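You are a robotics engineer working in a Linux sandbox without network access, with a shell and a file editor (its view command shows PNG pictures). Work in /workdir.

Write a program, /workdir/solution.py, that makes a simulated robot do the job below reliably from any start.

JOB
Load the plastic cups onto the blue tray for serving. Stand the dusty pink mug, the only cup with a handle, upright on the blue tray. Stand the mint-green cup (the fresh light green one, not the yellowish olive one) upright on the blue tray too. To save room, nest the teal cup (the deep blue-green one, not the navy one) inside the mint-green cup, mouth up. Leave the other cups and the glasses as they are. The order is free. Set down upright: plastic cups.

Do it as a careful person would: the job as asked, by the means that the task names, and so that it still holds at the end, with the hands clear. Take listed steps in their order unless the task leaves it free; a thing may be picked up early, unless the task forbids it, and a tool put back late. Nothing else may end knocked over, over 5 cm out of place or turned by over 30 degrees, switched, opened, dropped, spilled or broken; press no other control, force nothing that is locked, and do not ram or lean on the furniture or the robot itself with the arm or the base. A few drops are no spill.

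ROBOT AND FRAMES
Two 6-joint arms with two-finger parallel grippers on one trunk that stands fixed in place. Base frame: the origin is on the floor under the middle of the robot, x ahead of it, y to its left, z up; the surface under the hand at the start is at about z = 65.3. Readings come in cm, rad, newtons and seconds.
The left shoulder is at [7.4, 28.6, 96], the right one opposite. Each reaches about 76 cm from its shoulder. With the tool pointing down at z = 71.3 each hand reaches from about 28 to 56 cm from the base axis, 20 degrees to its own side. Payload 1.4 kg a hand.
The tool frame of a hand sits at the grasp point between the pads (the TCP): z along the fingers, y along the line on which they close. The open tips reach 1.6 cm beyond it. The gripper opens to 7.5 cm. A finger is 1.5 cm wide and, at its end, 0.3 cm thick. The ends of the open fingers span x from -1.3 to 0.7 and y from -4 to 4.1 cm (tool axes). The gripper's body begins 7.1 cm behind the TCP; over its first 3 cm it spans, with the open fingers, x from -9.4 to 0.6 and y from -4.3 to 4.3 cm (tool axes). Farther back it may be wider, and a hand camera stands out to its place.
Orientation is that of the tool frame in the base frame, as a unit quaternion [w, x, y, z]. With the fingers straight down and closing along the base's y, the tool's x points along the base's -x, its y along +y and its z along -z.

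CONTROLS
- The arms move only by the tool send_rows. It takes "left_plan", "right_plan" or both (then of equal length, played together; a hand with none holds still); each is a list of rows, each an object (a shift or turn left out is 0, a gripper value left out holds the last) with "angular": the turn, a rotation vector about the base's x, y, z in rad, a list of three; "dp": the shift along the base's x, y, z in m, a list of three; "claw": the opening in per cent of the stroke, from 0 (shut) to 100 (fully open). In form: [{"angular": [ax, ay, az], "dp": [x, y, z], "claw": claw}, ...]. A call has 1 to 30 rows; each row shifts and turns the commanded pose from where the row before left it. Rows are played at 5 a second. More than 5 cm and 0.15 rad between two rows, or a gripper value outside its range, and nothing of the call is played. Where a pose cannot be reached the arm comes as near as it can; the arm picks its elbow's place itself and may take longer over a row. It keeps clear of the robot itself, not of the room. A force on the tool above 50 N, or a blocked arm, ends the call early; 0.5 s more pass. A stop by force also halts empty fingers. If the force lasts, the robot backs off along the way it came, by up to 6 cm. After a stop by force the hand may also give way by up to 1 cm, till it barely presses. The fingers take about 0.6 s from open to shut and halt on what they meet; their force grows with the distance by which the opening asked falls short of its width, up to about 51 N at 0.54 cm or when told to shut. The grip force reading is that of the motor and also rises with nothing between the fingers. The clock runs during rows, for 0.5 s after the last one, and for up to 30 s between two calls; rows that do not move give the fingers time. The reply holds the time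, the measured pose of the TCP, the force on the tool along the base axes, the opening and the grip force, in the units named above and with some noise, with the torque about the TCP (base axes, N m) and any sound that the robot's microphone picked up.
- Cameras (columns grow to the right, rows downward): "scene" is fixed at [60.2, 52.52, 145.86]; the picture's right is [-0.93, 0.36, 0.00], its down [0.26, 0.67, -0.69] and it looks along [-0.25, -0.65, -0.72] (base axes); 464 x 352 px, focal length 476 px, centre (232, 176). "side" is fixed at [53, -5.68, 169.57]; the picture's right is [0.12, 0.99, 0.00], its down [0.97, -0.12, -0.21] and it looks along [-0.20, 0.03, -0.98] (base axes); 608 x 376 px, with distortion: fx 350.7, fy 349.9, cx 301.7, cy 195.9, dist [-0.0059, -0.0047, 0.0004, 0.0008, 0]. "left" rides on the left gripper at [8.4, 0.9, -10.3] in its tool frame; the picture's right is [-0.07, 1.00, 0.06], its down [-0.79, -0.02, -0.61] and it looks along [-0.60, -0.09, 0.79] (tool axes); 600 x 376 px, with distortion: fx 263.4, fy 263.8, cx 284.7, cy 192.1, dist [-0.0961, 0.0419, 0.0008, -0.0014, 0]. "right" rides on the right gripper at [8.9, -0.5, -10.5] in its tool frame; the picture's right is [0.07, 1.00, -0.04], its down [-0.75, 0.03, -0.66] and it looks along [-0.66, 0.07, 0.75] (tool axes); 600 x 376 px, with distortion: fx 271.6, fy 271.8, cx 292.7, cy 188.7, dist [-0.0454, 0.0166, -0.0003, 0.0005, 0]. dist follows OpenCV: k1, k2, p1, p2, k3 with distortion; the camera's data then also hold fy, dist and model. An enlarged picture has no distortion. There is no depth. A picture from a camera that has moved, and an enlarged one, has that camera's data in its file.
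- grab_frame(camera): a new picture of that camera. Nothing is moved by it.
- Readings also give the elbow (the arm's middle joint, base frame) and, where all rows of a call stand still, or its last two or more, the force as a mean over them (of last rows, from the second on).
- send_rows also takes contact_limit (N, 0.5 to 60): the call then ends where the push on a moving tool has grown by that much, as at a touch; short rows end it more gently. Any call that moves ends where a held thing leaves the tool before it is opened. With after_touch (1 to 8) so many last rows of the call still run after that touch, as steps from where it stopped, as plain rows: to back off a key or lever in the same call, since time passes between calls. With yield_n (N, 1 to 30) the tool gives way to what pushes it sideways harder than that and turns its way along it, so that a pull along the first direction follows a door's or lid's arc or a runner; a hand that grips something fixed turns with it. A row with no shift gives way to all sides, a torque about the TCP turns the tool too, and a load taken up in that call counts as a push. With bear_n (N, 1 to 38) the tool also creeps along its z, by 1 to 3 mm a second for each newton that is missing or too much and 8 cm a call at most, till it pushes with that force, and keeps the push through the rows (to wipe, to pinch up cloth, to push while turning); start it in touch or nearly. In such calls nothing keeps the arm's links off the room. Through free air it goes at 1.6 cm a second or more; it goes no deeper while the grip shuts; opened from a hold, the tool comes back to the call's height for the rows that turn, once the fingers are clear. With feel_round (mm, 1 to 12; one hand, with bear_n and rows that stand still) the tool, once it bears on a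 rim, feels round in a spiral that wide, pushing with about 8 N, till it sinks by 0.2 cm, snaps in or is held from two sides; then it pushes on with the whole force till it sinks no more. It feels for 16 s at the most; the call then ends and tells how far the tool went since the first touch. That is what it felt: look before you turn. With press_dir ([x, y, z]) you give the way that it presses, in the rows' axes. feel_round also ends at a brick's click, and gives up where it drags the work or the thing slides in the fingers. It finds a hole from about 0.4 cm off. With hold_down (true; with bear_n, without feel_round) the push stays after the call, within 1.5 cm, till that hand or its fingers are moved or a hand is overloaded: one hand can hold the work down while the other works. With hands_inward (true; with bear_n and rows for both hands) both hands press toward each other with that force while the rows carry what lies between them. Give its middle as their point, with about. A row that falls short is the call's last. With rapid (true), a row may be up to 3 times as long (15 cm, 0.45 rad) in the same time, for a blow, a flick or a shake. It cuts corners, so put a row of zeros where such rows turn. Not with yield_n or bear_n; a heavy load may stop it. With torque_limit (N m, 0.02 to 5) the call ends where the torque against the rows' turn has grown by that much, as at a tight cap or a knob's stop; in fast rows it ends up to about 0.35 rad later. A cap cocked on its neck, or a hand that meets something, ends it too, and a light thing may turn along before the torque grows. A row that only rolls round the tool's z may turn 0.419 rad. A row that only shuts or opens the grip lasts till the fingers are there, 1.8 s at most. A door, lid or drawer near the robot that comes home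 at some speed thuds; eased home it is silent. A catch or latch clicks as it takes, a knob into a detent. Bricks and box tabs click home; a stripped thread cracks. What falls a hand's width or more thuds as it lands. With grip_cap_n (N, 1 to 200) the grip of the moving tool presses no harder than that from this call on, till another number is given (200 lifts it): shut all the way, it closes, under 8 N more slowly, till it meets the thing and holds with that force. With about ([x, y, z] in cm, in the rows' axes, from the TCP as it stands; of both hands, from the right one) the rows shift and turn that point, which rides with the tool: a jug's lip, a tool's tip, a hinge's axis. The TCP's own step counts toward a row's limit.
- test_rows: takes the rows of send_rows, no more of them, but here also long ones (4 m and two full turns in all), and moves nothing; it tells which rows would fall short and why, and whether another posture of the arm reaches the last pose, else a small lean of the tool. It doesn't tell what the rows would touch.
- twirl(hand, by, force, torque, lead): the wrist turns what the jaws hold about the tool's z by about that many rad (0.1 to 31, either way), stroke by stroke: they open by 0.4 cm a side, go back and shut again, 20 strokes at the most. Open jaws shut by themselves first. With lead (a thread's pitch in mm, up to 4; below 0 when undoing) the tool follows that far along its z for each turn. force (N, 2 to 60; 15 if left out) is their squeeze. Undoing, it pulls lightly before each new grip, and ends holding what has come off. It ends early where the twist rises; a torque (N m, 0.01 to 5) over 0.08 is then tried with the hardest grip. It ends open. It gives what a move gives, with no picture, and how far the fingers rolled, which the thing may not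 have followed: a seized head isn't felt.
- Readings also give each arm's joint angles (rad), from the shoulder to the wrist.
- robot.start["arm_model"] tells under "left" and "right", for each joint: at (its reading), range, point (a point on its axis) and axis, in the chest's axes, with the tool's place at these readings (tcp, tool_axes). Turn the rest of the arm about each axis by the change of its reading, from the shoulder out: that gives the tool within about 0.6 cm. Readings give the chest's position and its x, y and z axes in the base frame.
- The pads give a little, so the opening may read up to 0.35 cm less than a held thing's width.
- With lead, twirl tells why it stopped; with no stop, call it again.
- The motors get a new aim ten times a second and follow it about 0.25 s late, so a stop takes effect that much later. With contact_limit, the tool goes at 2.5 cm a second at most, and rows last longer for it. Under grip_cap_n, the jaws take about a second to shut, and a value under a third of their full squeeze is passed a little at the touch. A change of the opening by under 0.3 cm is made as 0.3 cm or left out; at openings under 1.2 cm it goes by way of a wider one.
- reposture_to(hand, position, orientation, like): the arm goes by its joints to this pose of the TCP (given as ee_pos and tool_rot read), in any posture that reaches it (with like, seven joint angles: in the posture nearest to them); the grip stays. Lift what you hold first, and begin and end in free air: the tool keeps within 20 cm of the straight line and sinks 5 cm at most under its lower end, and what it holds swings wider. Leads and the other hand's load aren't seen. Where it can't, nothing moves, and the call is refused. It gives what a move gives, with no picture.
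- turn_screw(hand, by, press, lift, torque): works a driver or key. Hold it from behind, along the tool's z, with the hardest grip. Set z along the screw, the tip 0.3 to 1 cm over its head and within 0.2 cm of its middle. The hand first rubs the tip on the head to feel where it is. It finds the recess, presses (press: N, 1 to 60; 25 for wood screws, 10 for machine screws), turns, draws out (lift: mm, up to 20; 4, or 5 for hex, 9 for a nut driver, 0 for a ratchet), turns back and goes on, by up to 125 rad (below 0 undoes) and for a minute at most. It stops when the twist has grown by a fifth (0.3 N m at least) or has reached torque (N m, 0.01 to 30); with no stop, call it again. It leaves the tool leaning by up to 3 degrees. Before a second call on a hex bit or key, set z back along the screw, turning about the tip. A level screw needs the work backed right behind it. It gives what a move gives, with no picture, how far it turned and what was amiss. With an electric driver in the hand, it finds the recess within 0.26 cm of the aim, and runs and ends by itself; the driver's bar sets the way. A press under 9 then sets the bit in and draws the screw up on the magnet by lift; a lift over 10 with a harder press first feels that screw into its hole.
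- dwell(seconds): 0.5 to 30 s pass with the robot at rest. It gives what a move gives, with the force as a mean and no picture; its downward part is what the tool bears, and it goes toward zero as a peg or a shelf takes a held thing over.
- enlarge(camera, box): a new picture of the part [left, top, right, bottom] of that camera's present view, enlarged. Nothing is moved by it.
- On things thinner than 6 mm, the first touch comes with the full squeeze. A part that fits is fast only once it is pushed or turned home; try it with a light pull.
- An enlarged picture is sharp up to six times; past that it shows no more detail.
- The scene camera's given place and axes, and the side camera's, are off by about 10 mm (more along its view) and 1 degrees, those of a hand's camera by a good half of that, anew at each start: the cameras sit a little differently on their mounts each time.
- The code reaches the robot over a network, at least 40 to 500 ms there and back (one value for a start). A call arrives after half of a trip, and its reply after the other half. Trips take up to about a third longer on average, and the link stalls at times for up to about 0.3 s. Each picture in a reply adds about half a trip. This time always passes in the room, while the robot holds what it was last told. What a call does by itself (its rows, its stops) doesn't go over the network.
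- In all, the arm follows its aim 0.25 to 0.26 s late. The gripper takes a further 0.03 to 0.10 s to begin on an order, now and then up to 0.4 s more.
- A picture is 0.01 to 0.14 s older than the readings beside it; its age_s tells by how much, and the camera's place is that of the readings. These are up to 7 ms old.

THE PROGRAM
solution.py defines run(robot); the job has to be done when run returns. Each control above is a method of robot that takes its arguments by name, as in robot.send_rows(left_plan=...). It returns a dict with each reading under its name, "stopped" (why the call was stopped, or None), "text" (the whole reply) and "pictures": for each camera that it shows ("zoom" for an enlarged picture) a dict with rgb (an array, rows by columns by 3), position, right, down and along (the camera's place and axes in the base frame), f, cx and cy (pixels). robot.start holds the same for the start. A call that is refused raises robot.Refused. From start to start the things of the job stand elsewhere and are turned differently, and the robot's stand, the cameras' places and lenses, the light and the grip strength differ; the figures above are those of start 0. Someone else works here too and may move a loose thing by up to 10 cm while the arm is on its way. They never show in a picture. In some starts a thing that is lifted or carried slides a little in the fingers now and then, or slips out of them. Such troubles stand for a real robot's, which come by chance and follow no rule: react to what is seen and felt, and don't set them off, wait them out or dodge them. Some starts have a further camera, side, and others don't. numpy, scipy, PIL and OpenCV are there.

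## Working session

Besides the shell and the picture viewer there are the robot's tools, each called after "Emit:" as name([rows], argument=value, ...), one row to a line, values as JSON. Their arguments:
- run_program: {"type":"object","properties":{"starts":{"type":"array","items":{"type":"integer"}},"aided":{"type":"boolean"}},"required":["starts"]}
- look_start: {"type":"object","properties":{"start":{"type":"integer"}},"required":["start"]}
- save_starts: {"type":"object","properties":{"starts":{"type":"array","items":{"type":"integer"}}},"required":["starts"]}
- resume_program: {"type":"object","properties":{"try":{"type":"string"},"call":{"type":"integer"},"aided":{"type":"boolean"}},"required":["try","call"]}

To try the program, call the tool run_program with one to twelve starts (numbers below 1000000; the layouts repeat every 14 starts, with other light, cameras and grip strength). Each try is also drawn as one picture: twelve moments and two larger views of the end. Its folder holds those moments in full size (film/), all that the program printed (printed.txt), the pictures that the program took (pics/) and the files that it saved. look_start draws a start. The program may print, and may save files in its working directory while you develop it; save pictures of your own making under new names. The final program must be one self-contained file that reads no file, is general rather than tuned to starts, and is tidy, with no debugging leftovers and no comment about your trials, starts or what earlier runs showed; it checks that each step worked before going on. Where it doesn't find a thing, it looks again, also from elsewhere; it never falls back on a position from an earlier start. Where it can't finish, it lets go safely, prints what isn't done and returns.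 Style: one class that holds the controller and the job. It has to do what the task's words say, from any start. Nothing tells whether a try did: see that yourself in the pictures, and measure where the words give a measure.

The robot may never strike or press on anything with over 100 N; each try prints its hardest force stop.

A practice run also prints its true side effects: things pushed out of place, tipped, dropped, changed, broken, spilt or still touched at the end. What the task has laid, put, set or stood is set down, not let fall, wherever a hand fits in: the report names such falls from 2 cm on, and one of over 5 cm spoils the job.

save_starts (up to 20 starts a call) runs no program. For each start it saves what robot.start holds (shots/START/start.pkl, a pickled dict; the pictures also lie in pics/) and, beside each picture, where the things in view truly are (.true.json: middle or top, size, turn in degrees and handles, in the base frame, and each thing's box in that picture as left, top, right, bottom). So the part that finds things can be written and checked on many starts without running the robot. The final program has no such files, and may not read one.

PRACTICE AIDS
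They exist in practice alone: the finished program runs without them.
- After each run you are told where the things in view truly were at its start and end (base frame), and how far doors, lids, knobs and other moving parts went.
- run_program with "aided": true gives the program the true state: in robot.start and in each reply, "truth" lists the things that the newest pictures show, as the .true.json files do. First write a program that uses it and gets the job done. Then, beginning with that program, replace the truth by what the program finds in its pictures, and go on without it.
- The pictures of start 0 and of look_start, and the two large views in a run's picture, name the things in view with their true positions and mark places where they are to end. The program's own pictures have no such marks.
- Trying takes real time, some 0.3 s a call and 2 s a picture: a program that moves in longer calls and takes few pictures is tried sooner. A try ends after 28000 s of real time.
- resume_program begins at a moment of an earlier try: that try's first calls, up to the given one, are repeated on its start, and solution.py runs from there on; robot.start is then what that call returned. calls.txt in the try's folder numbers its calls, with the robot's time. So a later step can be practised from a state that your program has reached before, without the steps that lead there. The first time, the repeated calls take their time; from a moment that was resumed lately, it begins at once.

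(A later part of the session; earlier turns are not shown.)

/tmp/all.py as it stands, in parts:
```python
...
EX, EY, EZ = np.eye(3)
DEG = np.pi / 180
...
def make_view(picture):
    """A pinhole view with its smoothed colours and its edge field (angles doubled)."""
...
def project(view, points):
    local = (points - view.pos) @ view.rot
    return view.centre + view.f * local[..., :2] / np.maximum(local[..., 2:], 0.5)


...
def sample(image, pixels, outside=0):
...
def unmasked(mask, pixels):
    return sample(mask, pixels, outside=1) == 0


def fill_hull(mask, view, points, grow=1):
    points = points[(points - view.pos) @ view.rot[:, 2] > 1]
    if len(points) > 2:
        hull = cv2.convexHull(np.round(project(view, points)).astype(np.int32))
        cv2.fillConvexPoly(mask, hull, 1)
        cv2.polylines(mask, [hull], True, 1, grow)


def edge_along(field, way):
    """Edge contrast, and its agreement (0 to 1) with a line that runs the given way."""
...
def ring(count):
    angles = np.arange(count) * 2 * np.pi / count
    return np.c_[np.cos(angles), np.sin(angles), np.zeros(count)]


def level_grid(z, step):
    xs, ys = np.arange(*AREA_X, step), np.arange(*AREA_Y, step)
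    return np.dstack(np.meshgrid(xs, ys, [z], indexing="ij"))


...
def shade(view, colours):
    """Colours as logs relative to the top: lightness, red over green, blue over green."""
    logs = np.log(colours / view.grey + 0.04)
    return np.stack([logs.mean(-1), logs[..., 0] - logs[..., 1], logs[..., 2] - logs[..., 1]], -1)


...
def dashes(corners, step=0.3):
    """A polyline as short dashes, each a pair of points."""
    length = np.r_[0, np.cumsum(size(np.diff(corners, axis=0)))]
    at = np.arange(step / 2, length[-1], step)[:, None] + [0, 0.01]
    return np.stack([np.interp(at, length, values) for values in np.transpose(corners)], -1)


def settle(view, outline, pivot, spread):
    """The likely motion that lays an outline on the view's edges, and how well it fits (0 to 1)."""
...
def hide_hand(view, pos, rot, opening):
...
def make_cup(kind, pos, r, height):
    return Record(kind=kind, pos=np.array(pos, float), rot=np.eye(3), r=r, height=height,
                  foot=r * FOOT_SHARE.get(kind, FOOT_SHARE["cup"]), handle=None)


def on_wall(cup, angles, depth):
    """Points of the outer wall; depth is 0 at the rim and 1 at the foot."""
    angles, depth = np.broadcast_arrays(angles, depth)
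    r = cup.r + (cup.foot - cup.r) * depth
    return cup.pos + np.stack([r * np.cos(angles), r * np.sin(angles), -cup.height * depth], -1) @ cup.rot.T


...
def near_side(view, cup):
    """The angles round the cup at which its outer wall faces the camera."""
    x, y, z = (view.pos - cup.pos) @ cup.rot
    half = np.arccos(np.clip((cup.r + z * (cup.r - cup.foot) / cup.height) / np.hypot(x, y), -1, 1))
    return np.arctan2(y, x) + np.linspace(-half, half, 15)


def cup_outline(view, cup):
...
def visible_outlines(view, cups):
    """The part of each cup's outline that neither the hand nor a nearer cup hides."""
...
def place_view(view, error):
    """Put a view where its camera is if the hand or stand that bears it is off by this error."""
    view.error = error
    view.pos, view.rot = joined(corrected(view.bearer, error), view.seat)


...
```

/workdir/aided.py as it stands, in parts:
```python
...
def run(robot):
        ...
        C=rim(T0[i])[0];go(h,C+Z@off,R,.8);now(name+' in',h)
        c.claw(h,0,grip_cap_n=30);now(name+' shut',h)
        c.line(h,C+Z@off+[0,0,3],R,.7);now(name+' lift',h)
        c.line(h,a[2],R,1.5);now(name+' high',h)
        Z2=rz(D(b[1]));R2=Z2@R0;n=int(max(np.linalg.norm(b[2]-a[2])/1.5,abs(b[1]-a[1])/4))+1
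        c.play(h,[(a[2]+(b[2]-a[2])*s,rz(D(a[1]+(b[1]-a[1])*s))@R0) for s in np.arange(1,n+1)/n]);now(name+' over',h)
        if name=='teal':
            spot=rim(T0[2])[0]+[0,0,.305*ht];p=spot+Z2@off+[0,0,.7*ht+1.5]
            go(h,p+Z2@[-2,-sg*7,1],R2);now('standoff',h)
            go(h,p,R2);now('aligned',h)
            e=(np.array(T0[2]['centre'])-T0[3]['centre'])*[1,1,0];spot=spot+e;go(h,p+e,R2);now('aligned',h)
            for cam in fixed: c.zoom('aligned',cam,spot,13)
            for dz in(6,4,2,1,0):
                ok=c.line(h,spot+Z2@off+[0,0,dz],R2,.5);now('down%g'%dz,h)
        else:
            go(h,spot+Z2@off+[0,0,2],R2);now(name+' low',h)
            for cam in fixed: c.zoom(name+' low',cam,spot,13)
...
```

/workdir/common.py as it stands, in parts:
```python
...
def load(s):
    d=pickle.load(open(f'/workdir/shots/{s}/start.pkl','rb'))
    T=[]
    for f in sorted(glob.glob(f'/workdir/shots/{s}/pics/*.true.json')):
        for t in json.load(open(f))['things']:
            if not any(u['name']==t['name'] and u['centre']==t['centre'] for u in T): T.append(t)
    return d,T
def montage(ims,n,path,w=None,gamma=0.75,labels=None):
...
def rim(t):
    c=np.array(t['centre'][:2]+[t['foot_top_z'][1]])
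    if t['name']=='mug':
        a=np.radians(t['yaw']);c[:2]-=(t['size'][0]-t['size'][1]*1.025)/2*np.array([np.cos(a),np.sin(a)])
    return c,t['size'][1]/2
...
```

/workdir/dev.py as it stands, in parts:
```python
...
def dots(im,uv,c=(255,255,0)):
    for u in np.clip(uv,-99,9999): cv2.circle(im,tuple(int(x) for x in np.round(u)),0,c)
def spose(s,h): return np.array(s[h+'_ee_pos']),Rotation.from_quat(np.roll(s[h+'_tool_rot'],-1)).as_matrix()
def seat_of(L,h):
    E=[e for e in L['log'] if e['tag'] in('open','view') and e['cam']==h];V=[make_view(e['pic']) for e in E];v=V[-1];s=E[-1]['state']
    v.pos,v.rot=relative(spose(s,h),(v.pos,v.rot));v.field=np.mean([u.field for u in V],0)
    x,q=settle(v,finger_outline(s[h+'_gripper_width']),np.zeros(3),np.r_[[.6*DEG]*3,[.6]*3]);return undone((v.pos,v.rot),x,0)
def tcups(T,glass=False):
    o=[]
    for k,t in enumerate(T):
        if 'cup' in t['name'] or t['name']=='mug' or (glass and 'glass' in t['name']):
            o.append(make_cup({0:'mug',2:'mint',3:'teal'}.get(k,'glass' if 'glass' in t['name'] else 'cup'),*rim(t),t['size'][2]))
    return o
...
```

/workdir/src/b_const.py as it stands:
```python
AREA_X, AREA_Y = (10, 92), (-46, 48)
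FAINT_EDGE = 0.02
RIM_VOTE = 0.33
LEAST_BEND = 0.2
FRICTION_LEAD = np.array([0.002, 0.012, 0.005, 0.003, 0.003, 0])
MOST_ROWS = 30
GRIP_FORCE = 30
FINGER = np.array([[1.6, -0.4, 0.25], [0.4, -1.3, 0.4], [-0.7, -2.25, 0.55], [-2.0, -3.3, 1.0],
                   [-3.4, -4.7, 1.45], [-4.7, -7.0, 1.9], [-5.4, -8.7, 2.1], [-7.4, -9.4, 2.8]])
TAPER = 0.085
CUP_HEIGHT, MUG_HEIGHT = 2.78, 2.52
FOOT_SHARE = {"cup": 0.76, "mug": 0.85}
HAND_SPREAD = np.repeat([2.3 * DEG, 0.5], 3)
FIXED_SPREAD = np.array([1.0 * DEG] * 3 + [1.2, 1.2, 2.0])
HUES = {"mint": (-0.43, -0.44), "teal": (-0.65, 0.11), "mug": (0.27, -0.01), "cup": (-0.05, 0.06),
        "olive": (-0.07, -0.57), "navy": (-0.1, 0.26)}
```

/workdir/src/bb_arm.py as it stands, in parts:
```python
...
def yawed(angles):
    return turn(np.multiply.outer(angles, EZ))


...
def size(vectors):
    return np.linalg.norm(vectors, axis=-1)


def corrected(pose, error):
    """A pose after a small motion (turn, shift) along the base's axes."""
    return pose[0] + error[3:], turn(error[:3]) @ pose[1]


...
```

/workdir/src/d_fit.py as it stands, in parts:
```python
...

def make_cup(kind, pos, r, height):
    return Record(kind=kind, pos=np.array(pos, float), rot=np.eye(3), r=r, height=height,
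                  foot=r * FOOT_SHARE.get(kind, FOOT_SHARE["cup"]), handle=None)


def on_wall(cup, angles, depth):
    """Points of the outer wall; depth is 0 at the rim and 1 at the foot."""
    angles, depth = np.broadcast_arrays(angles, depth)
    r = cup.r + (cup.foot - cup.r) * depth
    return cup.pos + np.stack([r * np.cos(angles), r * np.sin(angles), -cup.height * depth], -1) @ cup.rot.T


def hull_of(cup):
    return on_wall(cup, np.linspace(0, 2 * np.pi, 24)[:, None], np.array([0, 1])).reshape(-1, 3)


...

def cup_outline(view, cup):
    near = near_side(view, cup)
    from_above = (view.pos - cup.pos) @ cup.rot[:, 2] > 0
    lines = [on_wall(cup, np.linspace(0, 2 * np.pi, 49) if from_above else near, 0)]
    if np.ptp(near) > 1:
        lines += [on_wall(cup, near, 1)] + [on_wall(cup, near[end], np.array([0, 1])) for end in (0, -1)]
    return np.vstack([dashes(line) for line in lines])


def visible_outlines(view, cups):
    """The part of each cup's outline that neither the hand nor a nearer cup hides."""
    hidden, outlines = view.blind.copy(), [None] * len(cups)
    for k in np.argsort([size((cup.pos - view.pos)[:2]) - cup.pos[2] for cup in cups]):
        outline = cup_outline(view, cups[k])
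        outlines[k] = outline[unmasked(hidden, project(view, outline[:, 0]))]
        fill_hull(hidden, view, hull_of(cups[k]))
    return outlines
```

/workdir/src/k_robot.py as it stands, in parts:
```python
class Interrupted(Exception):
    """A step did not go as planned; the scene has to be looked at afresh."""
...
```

```bash
cd /workdir && cat > t6.py <<'E'
from dev import *
H={}
for f in sorted(glob.glob('/tmp/map??.pkl')):
    P,R,z,r,T=pickle.load(open(f,'rb'));C=tcups(T,True);C=[c for c in C if c.pos[1]<28]
    j=np.array([[size((a.pos-c.pos)[:2]) for a in R] for c in C]).argmin(1);A=np.array([R[k].pos for k in j]);B=np.array([c.pos for c in C]);cup=np.array([c.kind!='glass' for c in C])
    a=A[:,0]+1j*A[:,1];b=B[:,0]+1j*B[:,1];s,t=np.polyfit(b[cup],a[cup],1);e=abs(a-s*b-t)
    print(f[8:10],'scale %.3f rot %.1f res %.2f gl %.2f'%(abs(s),np.angle(s)/DEG,e[cup].max(),e[~cup].max()),'mug r/ %.3f h/r %.2f dz %.2f'%(C[0].r/R[j[0]].r,C[0].height/R[j[0]].r,A[0,2]-z-B[0,2]+B[1,2]),'cup r/ %.3f'%(C[1].r/r),np.array([R[k].r/r for k,c in zip(j,C) if c.kind not in('glass','mug')]),T[1]['size'][2])
    for k,c in zip(j,C): H.setdefault(c.kind,[]).append(np.r_[R[k].shade,R[k].worth])
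for k,v in H.items(): print(k,np.min(v,0),np.max(v,0))
ims=[]
for n in('32','44','38','39'):
    P,R,z,r,T=pickle.load(open(f'/tmp/map{n}.pkl','rb'));m=min(R,key=lambda a:-a.shade[1]);a=T[0]['yaw']*DEG;cup=make_cup('mug',m.pos,m.r*1.08,T[0]['size'][2])
    out=np.array([np.cos(a),np.sin(a),0]);hp=np.array([[1.1,.3],[1.35,.34],[1.6,.52],[1.73,.85],[1.68,1.2],[1.45,1.55],[1.1,1.8]])
    for v in sorted(P,key=lambda v:-abs(np.cross(out,EZ)@(v.pos-m.pos))/size(v.pos-m.pos)*unmasked(v.blind,project(v,m.pos+out*5)))[:2]:
        c=project(v,m.pos-4*EZ+out*2);k=size(v.pos-m.pos)/v.f*22
        im=cv2.warpAffine(v.raw,np.c_[k*np.eye(2),190-k*c],(380,380),flags=cv2.INTER_CUBIC)
        dots(im,(project(v,cup_outline(v,cup)[:,0])-c)*k+190);dots(im,(project(v,dashes(m.pos+cup.r*(hp[:,:1]*out-hp[:,1:]*EZ))[:,0])-c)*k+190,(0,255,0));ims.append(im)
montage(ims,4,'v/a.png')
E
python t6.py
```

```text
29 scale 1.008 rot -0.5 res 0.08 gl 0.16 mug r/ 1.081 h/r 2.72 dz -0.20 cup r/ 1.038 [0.98 1.02 1.02 1.02 0.97 0.98 1.  ] 1.9
31 scale 1.004 rot -1.2 res 0.12 gl 0.18 mug r/ 1.090 h/r 2.75 dz -0.00 cup r/ 1.046 [1.   0.99 1.03 1.02 1.   0.98 1.  ] 2.0
32 scale 0.997 rot 1.3 res 0.14 gl 0.11 mug r/ 1.098 h/r 2.77 dz -0.10 cup r/ 1.040 [0.99 1.   1.02 1.01 1.01 0.98 1.  ] 1.8
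33 scale 0.994 rot -1.4 res 0.11 gl 0.25 mug r/ 1.078 h/r 2.74 dz -0.10 cup r/ 1.041 [1.   1.   1.03 1.01 1.01 1.   1.01] 1.9
34 scale 1.002 rot -0.4 res 0.20 gl 0.26 mug r/ 1.091 h/r 2.75 dz 0.10 cup r/ 1.048 [0.98 1.02 1.02 0.97 1.01 0.99 1.  ] 1.9
35 scale 1.003 rot -1.2 res 0.14 gl 0.36 mug r/ 1.068 h/r 2.69 dz -0.00 cup r/ 1.037 [1.   1.   1.04 1.02 1.01 0.98 1.  ] 2.0
36 scale 0.997 rot 0.4 res 0.17 gl 0.12 mug r/ 1.107 h/r 2.79 dz -0.20 cup r/ 1.053 [0.99 1.01 1.03 1.01 1.02 0.98 1.01] 1.9
37 scale 1.019 rot 0.2 res 0.08 gl 0.19 mug r/ 1.063 h/r 2.70 dz -0.40 cup r/ 1.016 [1.   1.02 1.03 1.   0.99 0.99 0.99] 1.9
38 scale 0.994 rot -0.6 res 0.11 gl 0.22 mug r/ 1.096 h/r 2.79 dz -0.30 cup r/ 1.051 [0.99 1.01 1.03 1.   1.   0.98 1.  ] 1.9
39 scale 0.996 rot -0.4 res 0.09 gl 0.16 mug r/ 1.070 h/r 2.73 dz -0.10 cup r/ 1.038 [1.01 0.99 1.02 0.99 1.02 0.99 0.99] 1.9
40 scale 1.004 rot -1.5 res 0.20 gl 0.07 mug r/ 1.089 h/r 2.73 dz -0.00 cup r/ 1.022 [0.97 0.99 1.   0.95 1.01 1.01 0.99] 2.1
44 scale 1.000 rot 0.1 res 0.17 gl 0.17 mug r/ 1.069 h/r 2.70 dz -0.00 cup r/ 1.032 [1.   0.99 1.   1.01 0.99 1.01 1.  ] 2.2
mug [-2.79  0.25 -0.05  3.46] [-1.9   0.35  0.04  4.89]
mint [-1.63 -0.56 -0.53  2.49] [-1.04 -0.37 -0.39  4.4 ]
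teal [-2.51 -0.79  0.06  3.77] [-2.12 -0.56  0.21  4.87]
glass [-0.44 -0.03 -0.07  1.3 ] [0.04 0.05 0.05 3.55]
cup [-2.95 -0.11 -0.67  2.17] [-0.79  0.01  0.3   4.41]
```

View /workdir/v/a.png

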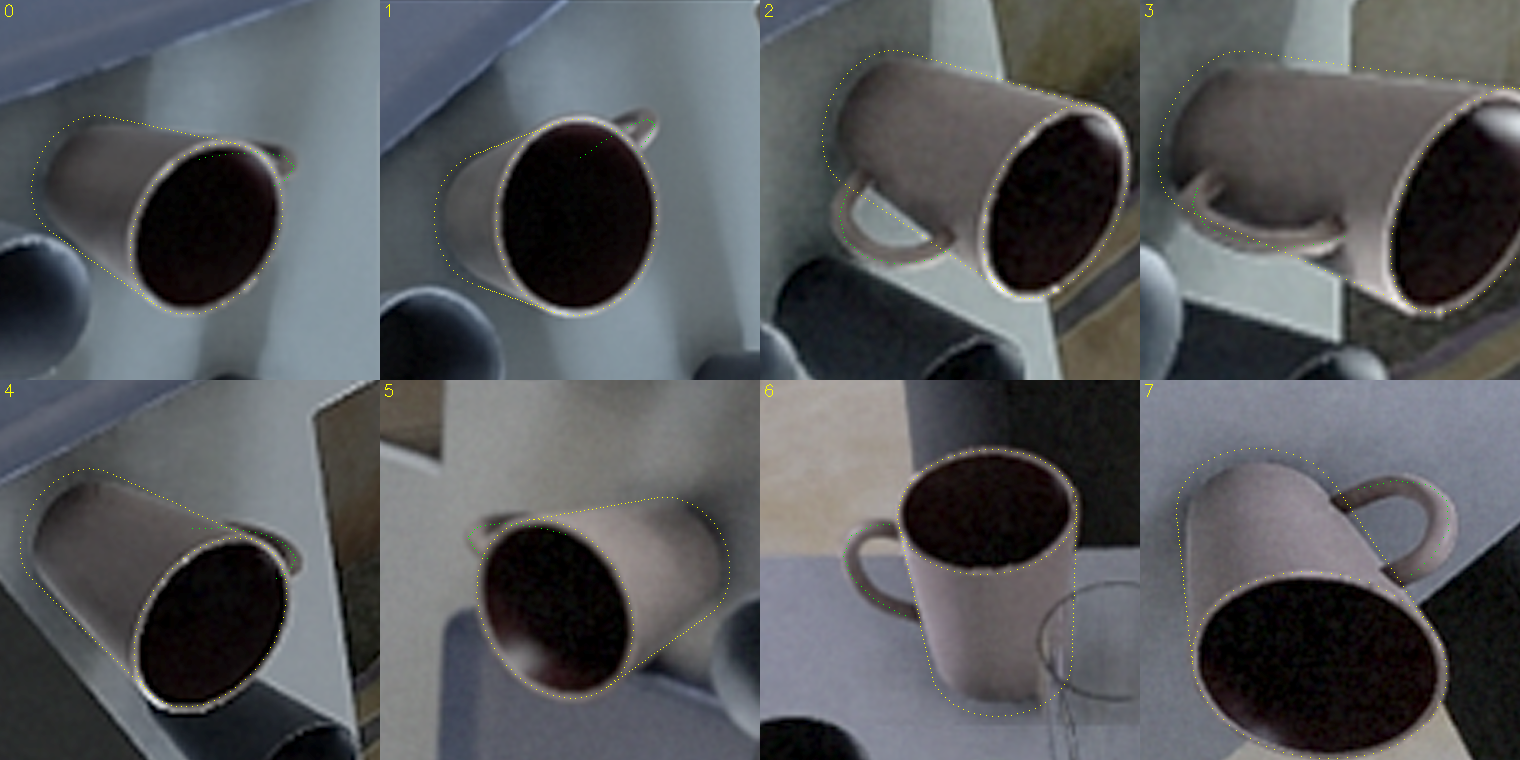

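```bash
cd /workdir && cat > t7.py <<'E'
from dev import *
rs=np.arange(.55,1.1,.01);ds=np.arange(.05,1,.1);hs=np.arange(.88,1.03,.02)
S={k:np.zeros((len(ds),len(rs))) for k in('mug','cup')};B={k:np.zeros((len(hs),len(rs))) for k in S};RM={k:np.zeros(len(rs)) for k in S}
def es(v,p,q):
    u=project(v,p);c,a=edge_along(sample(v.field,u),project(v,q)-u);return a*c/(c+.1)*unmasked(v.blind,u)
for f in sorted(glob.glob('/tmp/map??.pkl')):
    P,R,z,r,T=pickle.load(open(f,'rb'))
    for v in P:
        v.field=make_view(dict(rgb=v.raw,right=EX,down=EY,along=EZ,position=EX,f=1,cx=0,cy=0)).field
        for a in R:
            k='mug' if a.shade[1]>.15 else 'cup' if a.shade[1]<-.3 else None
            if not k or size(a.pos-v.pos)>45: continue
            c=make_cup(k,a.pos if k=='mug' else np.r_[a.pos[:2],z],a.r*1.083 if k=='mug' else r*1.04,a.r*2.74 if k=='mug' else r*2.89);n=near_side(v,c)
            if np.ptp(n)<2: continue
            pt=lambda an,d:c.pos+np.c_[c.r*rs*np.cos(an),c.r*rs*np.sin(an),-c.height*d+0*rs]
            for i,d in enumerate(ds):
                for an in n[[0,-1]]: S[k][i]+=es(v,pt(an,d),pt(an,d)+on_wall(c,an,.01)-on_wall(c,an,0))
            for i,d in enumerate(hs):
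                for an in n: B[k][i]+=es(v,pt(an,d),pt(an+.01,d))
            for an in np.arange(0,6.28,.2): RM[k]+=es(v,pt(an,0),pt(an+.01,0))
for k in S: print(k,'sil',rs[S[k].argmax(1)],'\n base',hs,rs[B[k].argmax(1)],B[k].max(1).round(),'rim',rs[RM[k].argmax()],RM[k][33:50].round())
E
python t7.py
```

```text
mug sil [0.93 0.94 0.97 0.93 0.9  0.87 0.83 0.82 0.77 0.7 ] 
 base [0.88 0.9  0.92 0.94 0.96 0.98 1.   1.02] [0.77 0.76 0.76 0.74 0.73 0.72 0.7  0.7 ] [146. 146. 147. 146. 145. 143. 139. 135.] rim 0.9300000000000004 [715. 738. 754. 765. 771. 773. 772. 767. 757. 742. 723. 697. 667. 632. 591. 543. 491.]
cup sil [0.96 0.95 0.95 0.93 0.89 0.85 0.8  0.77 0.72 0.67] 
 base [0.88 0.9  0.92 0.94 0.96 0.98 1.   1.02] [0.78 0.76 0.75 0.74 0.72 0.7  0.69 0.67] [421. 433. 444. 454. 463. 469. 475. 478.] rim 0.9700000000000004 [1786. 1889. 1979. 2057. 2123. 2178. 2219. 2243. 2258. 2261. 2248. 2224. 2188. 2135. 2071. 1988. 1889.]
```

```bash
cd /workdir && sed -i 's/^FOOT_SHARE.*/FOOT_SHARE = {"cup": 0.70, "mug": 0.72}/' src/b_const.py && cat > t8.py <<'E'
from dev import *
ims=[];lab=[]
for n,tags in (('18',['mint near','mint high','mug near','mug high']),('19',['mug near','mug high','teal high','aligned']),('23',['mug hover','mug high','teal in','standoff'])):
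    L=pickle.load(open(f'runs/006_start{n}/log.pkl','rb'))
    for tag in tags:
        e=[e for e in L['log'] if e['tag']==tag][0];h=e['cam'];seat=seat_of(L,h);v=make_view(e['pic']);v.bearer=spose(e['state'],h);v.seat=seat;place_view(v,np.zeros(6));hide_hand(v,*v.bearer,e['state'][h+'_gripper_width'])
        k={'mint':2,'mug':0}.get(tag.split()[0],3);t0=L['log'][0]['truth'][k];t=e['truth'][k]
        c=make_cup('mug' if k==0 else 'cup',rim(dict(t,size=t0['size']))[0],t0['size'][1]/2,t0['size'][2]);c.pos[2]=t['centre'][2]+c.height/2
        for s in(1,.4):
            x,q=settle(v,visible_outlines(v,[c])[0],c.pos,np.repeat([5*DEG,.7],3)*s);c.pos,c.rot=corrected((c.pos,c.rot),x)
        im=cv2.resize(e['pic']['rgb'],None,fx=1.3,fy=1.3);u=(project(v,visible_outlines(v,[c])[0][:,0])+.5)*1.3-.5;dots(im,u);m=np.clip(u.mean(0).astype(int),190,[590,295]);ims.append(im[m[1]-190:m[1]+190,m[0]-190:m[0]+190]);lab.append('%s %.2f t%.0f/%s'%(tag,q,np.arccos(c.rot[2,2])/DEG,t['tilt']))
montage(ims,4,'v/a.png',labels=lab)
E
python t8.py
```

```text
(no output)
```

View /workdir/v/a.png

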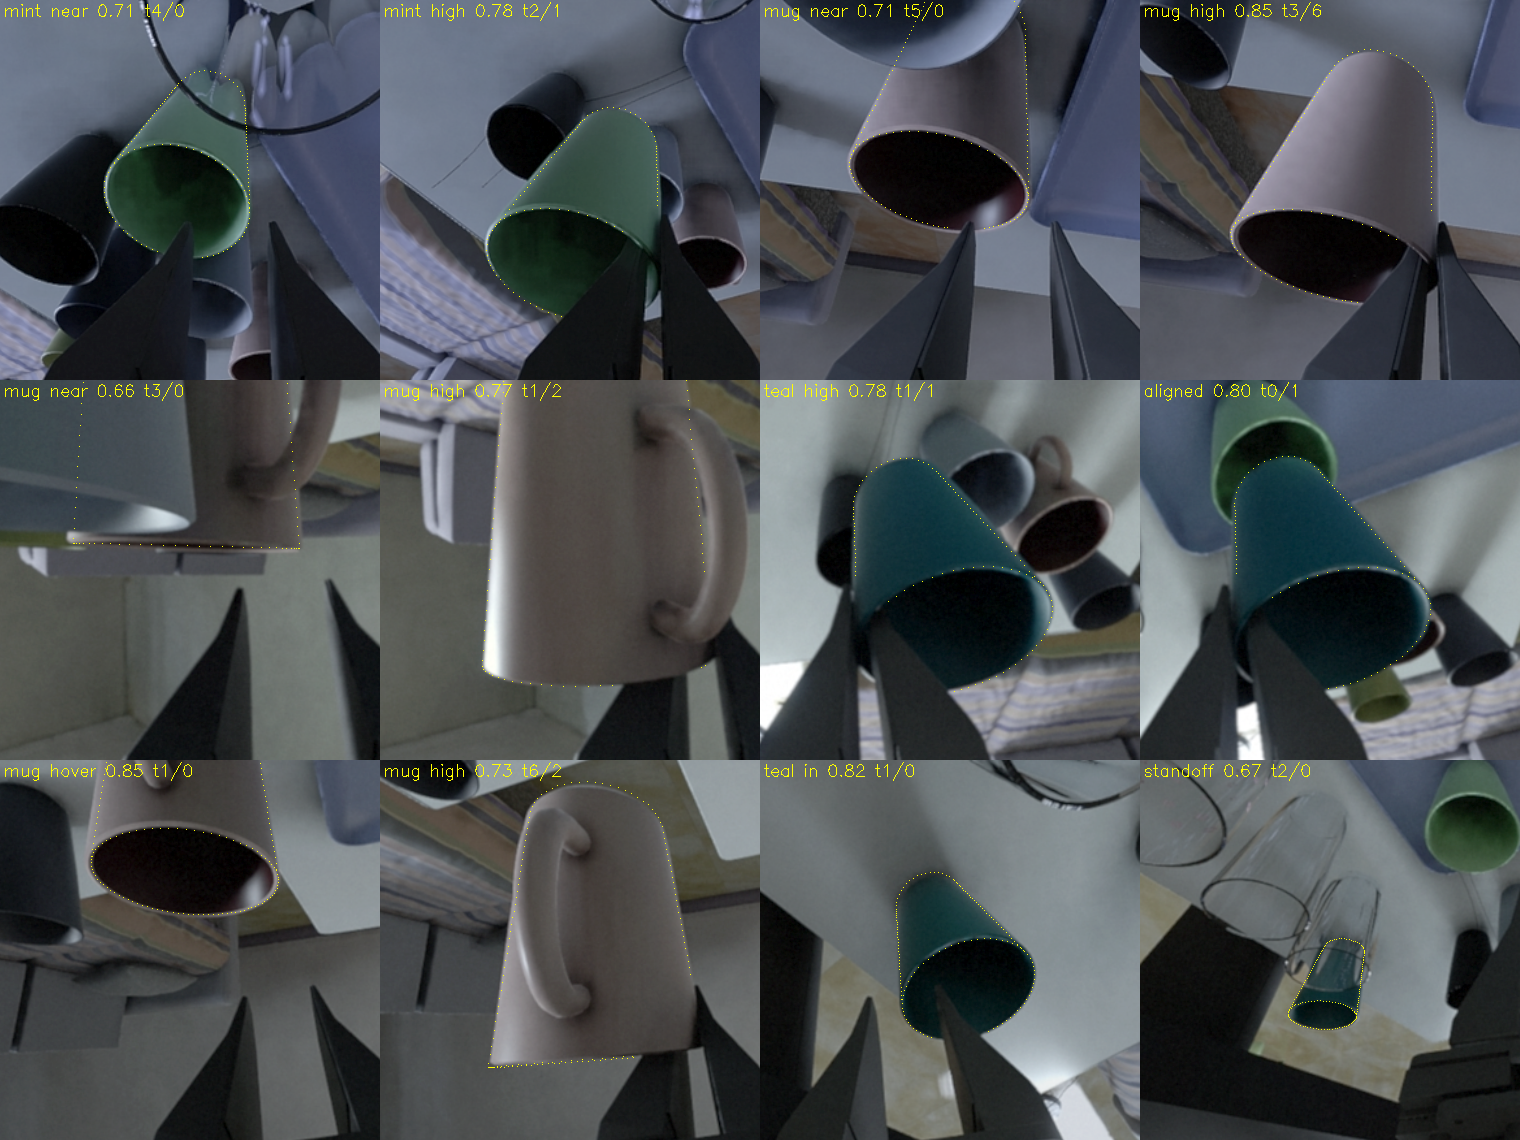

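```bash
cd /workdir && python - <<'E'
s=open('src/d_fit.py').read()
i=s.index('def make_cup');j=s.index('def on_wall')
s=s[:i]+'''def make_cup(kind, pos, mouth, height=None):
    """A standing cup, mug or glass whose mouth shows this radius."""
    r, foot, tall = mouth * np.array(SHAPES.get(kind, SHAPES["cup"]))
    return Record(kind=kind, pos=np.array(pos, float), rot=np.eye(3), mouth=mouth, r=r, foot=foot,
                  height=height or tall, handle=np.zeros((0, 3)))


'''+s[j:]
i=s.index('def cup_outline');j=s.index('def visible_outlines')
s=s[:i]+'''def cup_outline(view, cup):
    near = near_side(view, cup)
    lines = [on_wall(cup, near, 0)]
    if (view.pos - cup.pos) @ cup.rot[:, 2] > 0:
        lines = [cup.pos + cup.mouth * ring(48) @ cup.rot.T,
                 on_wall(cup, np.linspace(near[-1], near[0] + 2 * np.pi, 30), 0)]
    if np.ptp(near) > 1 and cup.kind != "glass":
        lines += [on_wall(cup, near, 1)] + [on_wall(cup, near[end], np.array([0, 1])) for end in (0, -1)]
    return np.vstack([dashes(line) for line in lines])


'''+s[j:]
open('src/d_fit.py','w').write(s)
c=open('src/b_const.py').read()
import re
c=re.sub(r'TAPER.*\nCUP_HEIGHT.*\n','TAPER = 0.108\n',c)
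c=re.sub(r'FOOT_SHARE.*','SHAPES = {"cup": (1.04, 0.73, 2.89), "mug": (1.083, 0.78, 2.74), "glass": (1.06, 0.95, 3.5)}',c)
open('src/b_const.py','w').write(c)
d=open('dev.py').read()
d=d.replace("o.append(make_cup({0:'mug',2:'mint',3:'teal'}.get(k,'glass' if 'glass' in t['name'] else 'cup'),*rim(t),t['size'][2]))","kd={0:'mug',2:'mint',3:'teal'}.get(k,'glass' if 'glass' in t['name'] else 'cup');o.append(make_cup(kd,rim(t)[0],rim(t)[1]/SHAPES.get(kd,SHAPES['cup'])[0],t['size'][2]))")
open('dev.py','w').write(d)
E
cat >> src/e_map.py <<'E'


def name_cups(rims, level, radius):
    """Tell cups from glasses by their dark mouths, and the wanted cups by their hues."""
    table, cups = level - SHAPES["cup"][2] * radius, []
    strays = np.array([size(rim.shade[1:] - list(HUES.values())) for rim in rims])
    for k, rim in enumerate(rims):
        hue = strays[k].argmin()
        kind = list(HUES)[hue] if strays[:, hue].argmin() == k else "cup"
        if kind == "cup" and (rim.shade[0] > -0.55 or abs(rim.pos[2] - level) > 1):
            cups.append(make_cup("glass", rim.pos, rim.r, rim.pos[2] - table))
        else:
            cups.append(make_cup(kind, rim.pos + 0.1 * EZ, rim.r if kind == "mug" else radius))
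    return cups, table


def bare_shades(view, points, cups):
    """The shades at points, and which of them no hand or cup covers."""
    hidden, pixels = view.blind.copy(), project(view, points)
    for cup in cups:
        if cup.kind != "glass":
            fill_hull(hidden, view, hull_of(cup), 3)
    return shade(view, sample(view.rgb, pixels)), unmasked(hidden, pixels)


def blueness(shades):
    return shades[..., 2] + 0.5 * shades[..., 1]


def find_tray(views, cups, top):
    """The largest blue rectangle: its middle, its two axes and its half sizes."""
    grid = level_grid(top, 0.25)
    shades, seen = map(np.array, zip(*(bare_shades(view, grid, cups) for view in views)))
    blue = cv2.blur((blueness(shades) * seen).sum(0) / (seen.sum(0) + 0.01), (3, 3))
    mask = cv2.morphologyEx((blue > 0.5 * np.percentile(blue, 95)).astype(np.uint8), cv2.MORPH_OPEN, np.ones((9, 9)))
    count, labels, stats, _ = cv2.connectedComponentsWithStats(mask)
    if count < 2 or stats[1:, 4].max() < 5000:
        raise Interrupted("the blue tray is not in sight")
    middle, sides, angle = cv2.minAreaRect(grid[labels == 1 + stats[1:, 4].argmax()][:, :2].astype(np.float32))
    return Record(pos=np.r_[middle, top], axes=yawed(angle * DEG)[:, :2], half=np.array(sides) / 2)


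def depth_in(tray, points):
    """How far points lie inside the tray's edge, seen from above."""
    return (tray.half - abs((points - tray.pos) @ tray.axes)).min(-1)


def find_handle(views, cups, mug):
    """Points along the mug's handle, from the middle of its rim: where pink shows beside its body."""
    handles = mug.r * (ring(72)[:, None] * HANDLE[:, :1] - EZ * HANDLE[:, 1:])
    pink = 0
    for view in views:
        shades, seen = bare_shades(view, mug.pos + handles, cups)
        pink = pink + (seen * np.clip(shades[..., 1] - 0.05, -0.05, 0.15)).sum(1)
    return handles[np.argmax(pink + np.roll(pink, 1) + np.roll(pink, -1))]
E
echo 'HANDLE = np.array([[1.1, 0.3], [1.35, 0.34], [1.6, 0.52], [1.73, 0.85], [1.68, 1.2], [1.45, 1.55], [1.1, 1.8]])' >> src/b_const.py
cat > t9.py <<'E'
from dev import *
for f in sorted(glob.glob('/tmp/map??.pkl')):
    P,R,z,r,T=pickle.load(open(f,'rb'))
    for v in P: v.rgb=cv2.GaussianBlur(v.raw.astype(np.float32),(0,0),1)
    cups,table=name_cups(R,z,r);K={c.kind:c for c in cups};C=tcups(T);off=np.mean([K[c.kind].pos-c.pos for c in C[:3]],0)
    tr=find_tray(P,cups,table+.21*(z-table));h=find_handle(P,cups,K['mug']);g=level_grid(tr.pos[2],1);b=[]
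    for v in P:
        s,ok=bare_shades(v,g,cups);d=depth_in(tr,g);i=ok&(d>1.5);o=ok&(d<-1.5)&(d>-8)
        if i.sum()>50:b.append([*np.percentile(blueness(s[i]),[2,50]),np.percentile(blueness(s[o]),98),np.median(s[i][:,0])])
    print(f[8:10],[round(float(size(K[c.kind].pos-c.pos-off)),1) for c in C[:3]],tr.pos[:2]-off[:2]-T[1]['centre'][:2],np.sort(tr.half*2)-T[1]['size'][:2],round((np.arctan2(*tr.axes[1::-1,0])/DEG-T[1]['yaw']+45)%90-45),'handle',round((np.arctan2(h[0,1],h[0,0])/DEG-T[0]['yaw']+180)%360-180),np.min(b,0),np.max(b,0))
E
python t9.py
```

```text
29 [0.2, 0.0, 0.2] [ 0.27 -0.02] [0.63 0.53] -1 handle -1 [ 0.1   0.11 -0.03 -0.3 ] [0.19 0.23 0.09 0.03]
31 [0.4, 0.3, 0.1] [ 0.29 -0.45] [ 0.53 -0.14] -2 handle 1 [ 0.16  0.2   0.02 -0.4 ] [ 0.23  0.28  0.11 -0.22]
32 [0.3, 0.1, 0.4] [-0.6   0.15] [ 0.39 -0.3 ] 1 handle -1 [ 0.1   0.14 -0.01 -0.43] [ 0.17  0.21  0.1  -0.3 ]
33 [0.4, 0.4, 0.1] [ 0.34 -0.46] [0.75 0.22] -2 handle -4 [ 0.07  0.09 -0.01 -0.53] [ 0.1   0.14  0.05 -0.33]
34 [0.3, 0.1, 0.2] [0.38 0.13] [0.84 0.51] 0 handle 1 [-0.08  0.11  0.01 -0.53] [0.19 0.23 0.2  0.23]
35 [0.3, 0.1, 0.3] [ 0.14 -0.26] [ 0.64 -0.21] 0 handle -3 [ 0.05  0.1  -0.03 -0.26] [0.17 0.21 0.04 0.01]
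36 [0.1, 0.2, 0.2] [-0.37  0.02] [ 0.14 -0.2 ] 1 handle 0 [ 0.15  0.2   0.03 -0.35] [ 0.24  0.28  0.26 -0.11]
37 [0.4, 0.1, 0.4] [-0.34 -0.14] [0.54 0.42] -1 handle 3 [ 0.05  0.12 -0.   -0.4 ] [ 0.15  0.2   0.08 -0.13]
38 [0.2, 0.2, 0.2] [-0.32 -0.36] [ 0.2  -0.55] -1 handle -1 [ 0.08  0.12  0.   -0.43] [ 0.14  0.19  0.06 -0.24]
39 [0.1, 0.1, 0.1] [-0.16 -0.16] [0.41 0.02] 0 handle 2 [ 0.09  0.13 -0.01 -0.41] [ 0.18  0.22  0.07 -0.13]
40 [0.5, 0.1, 0.5] [ 0.82 -0.31] [0.54 0.83] -1 handle -4 [ 0.11  0.16  0.05 -0.51] [ 0.16  0.18  0.13 -0.34]
44 [0.0, 0.1, 0.1] [ 0.07 -0.05] [ 0.72 -0.  ] 0 handle -1 [ 0.11  0.17  0.01 -0.43] [ 0.19  0.22  0.08 -0.13]
```

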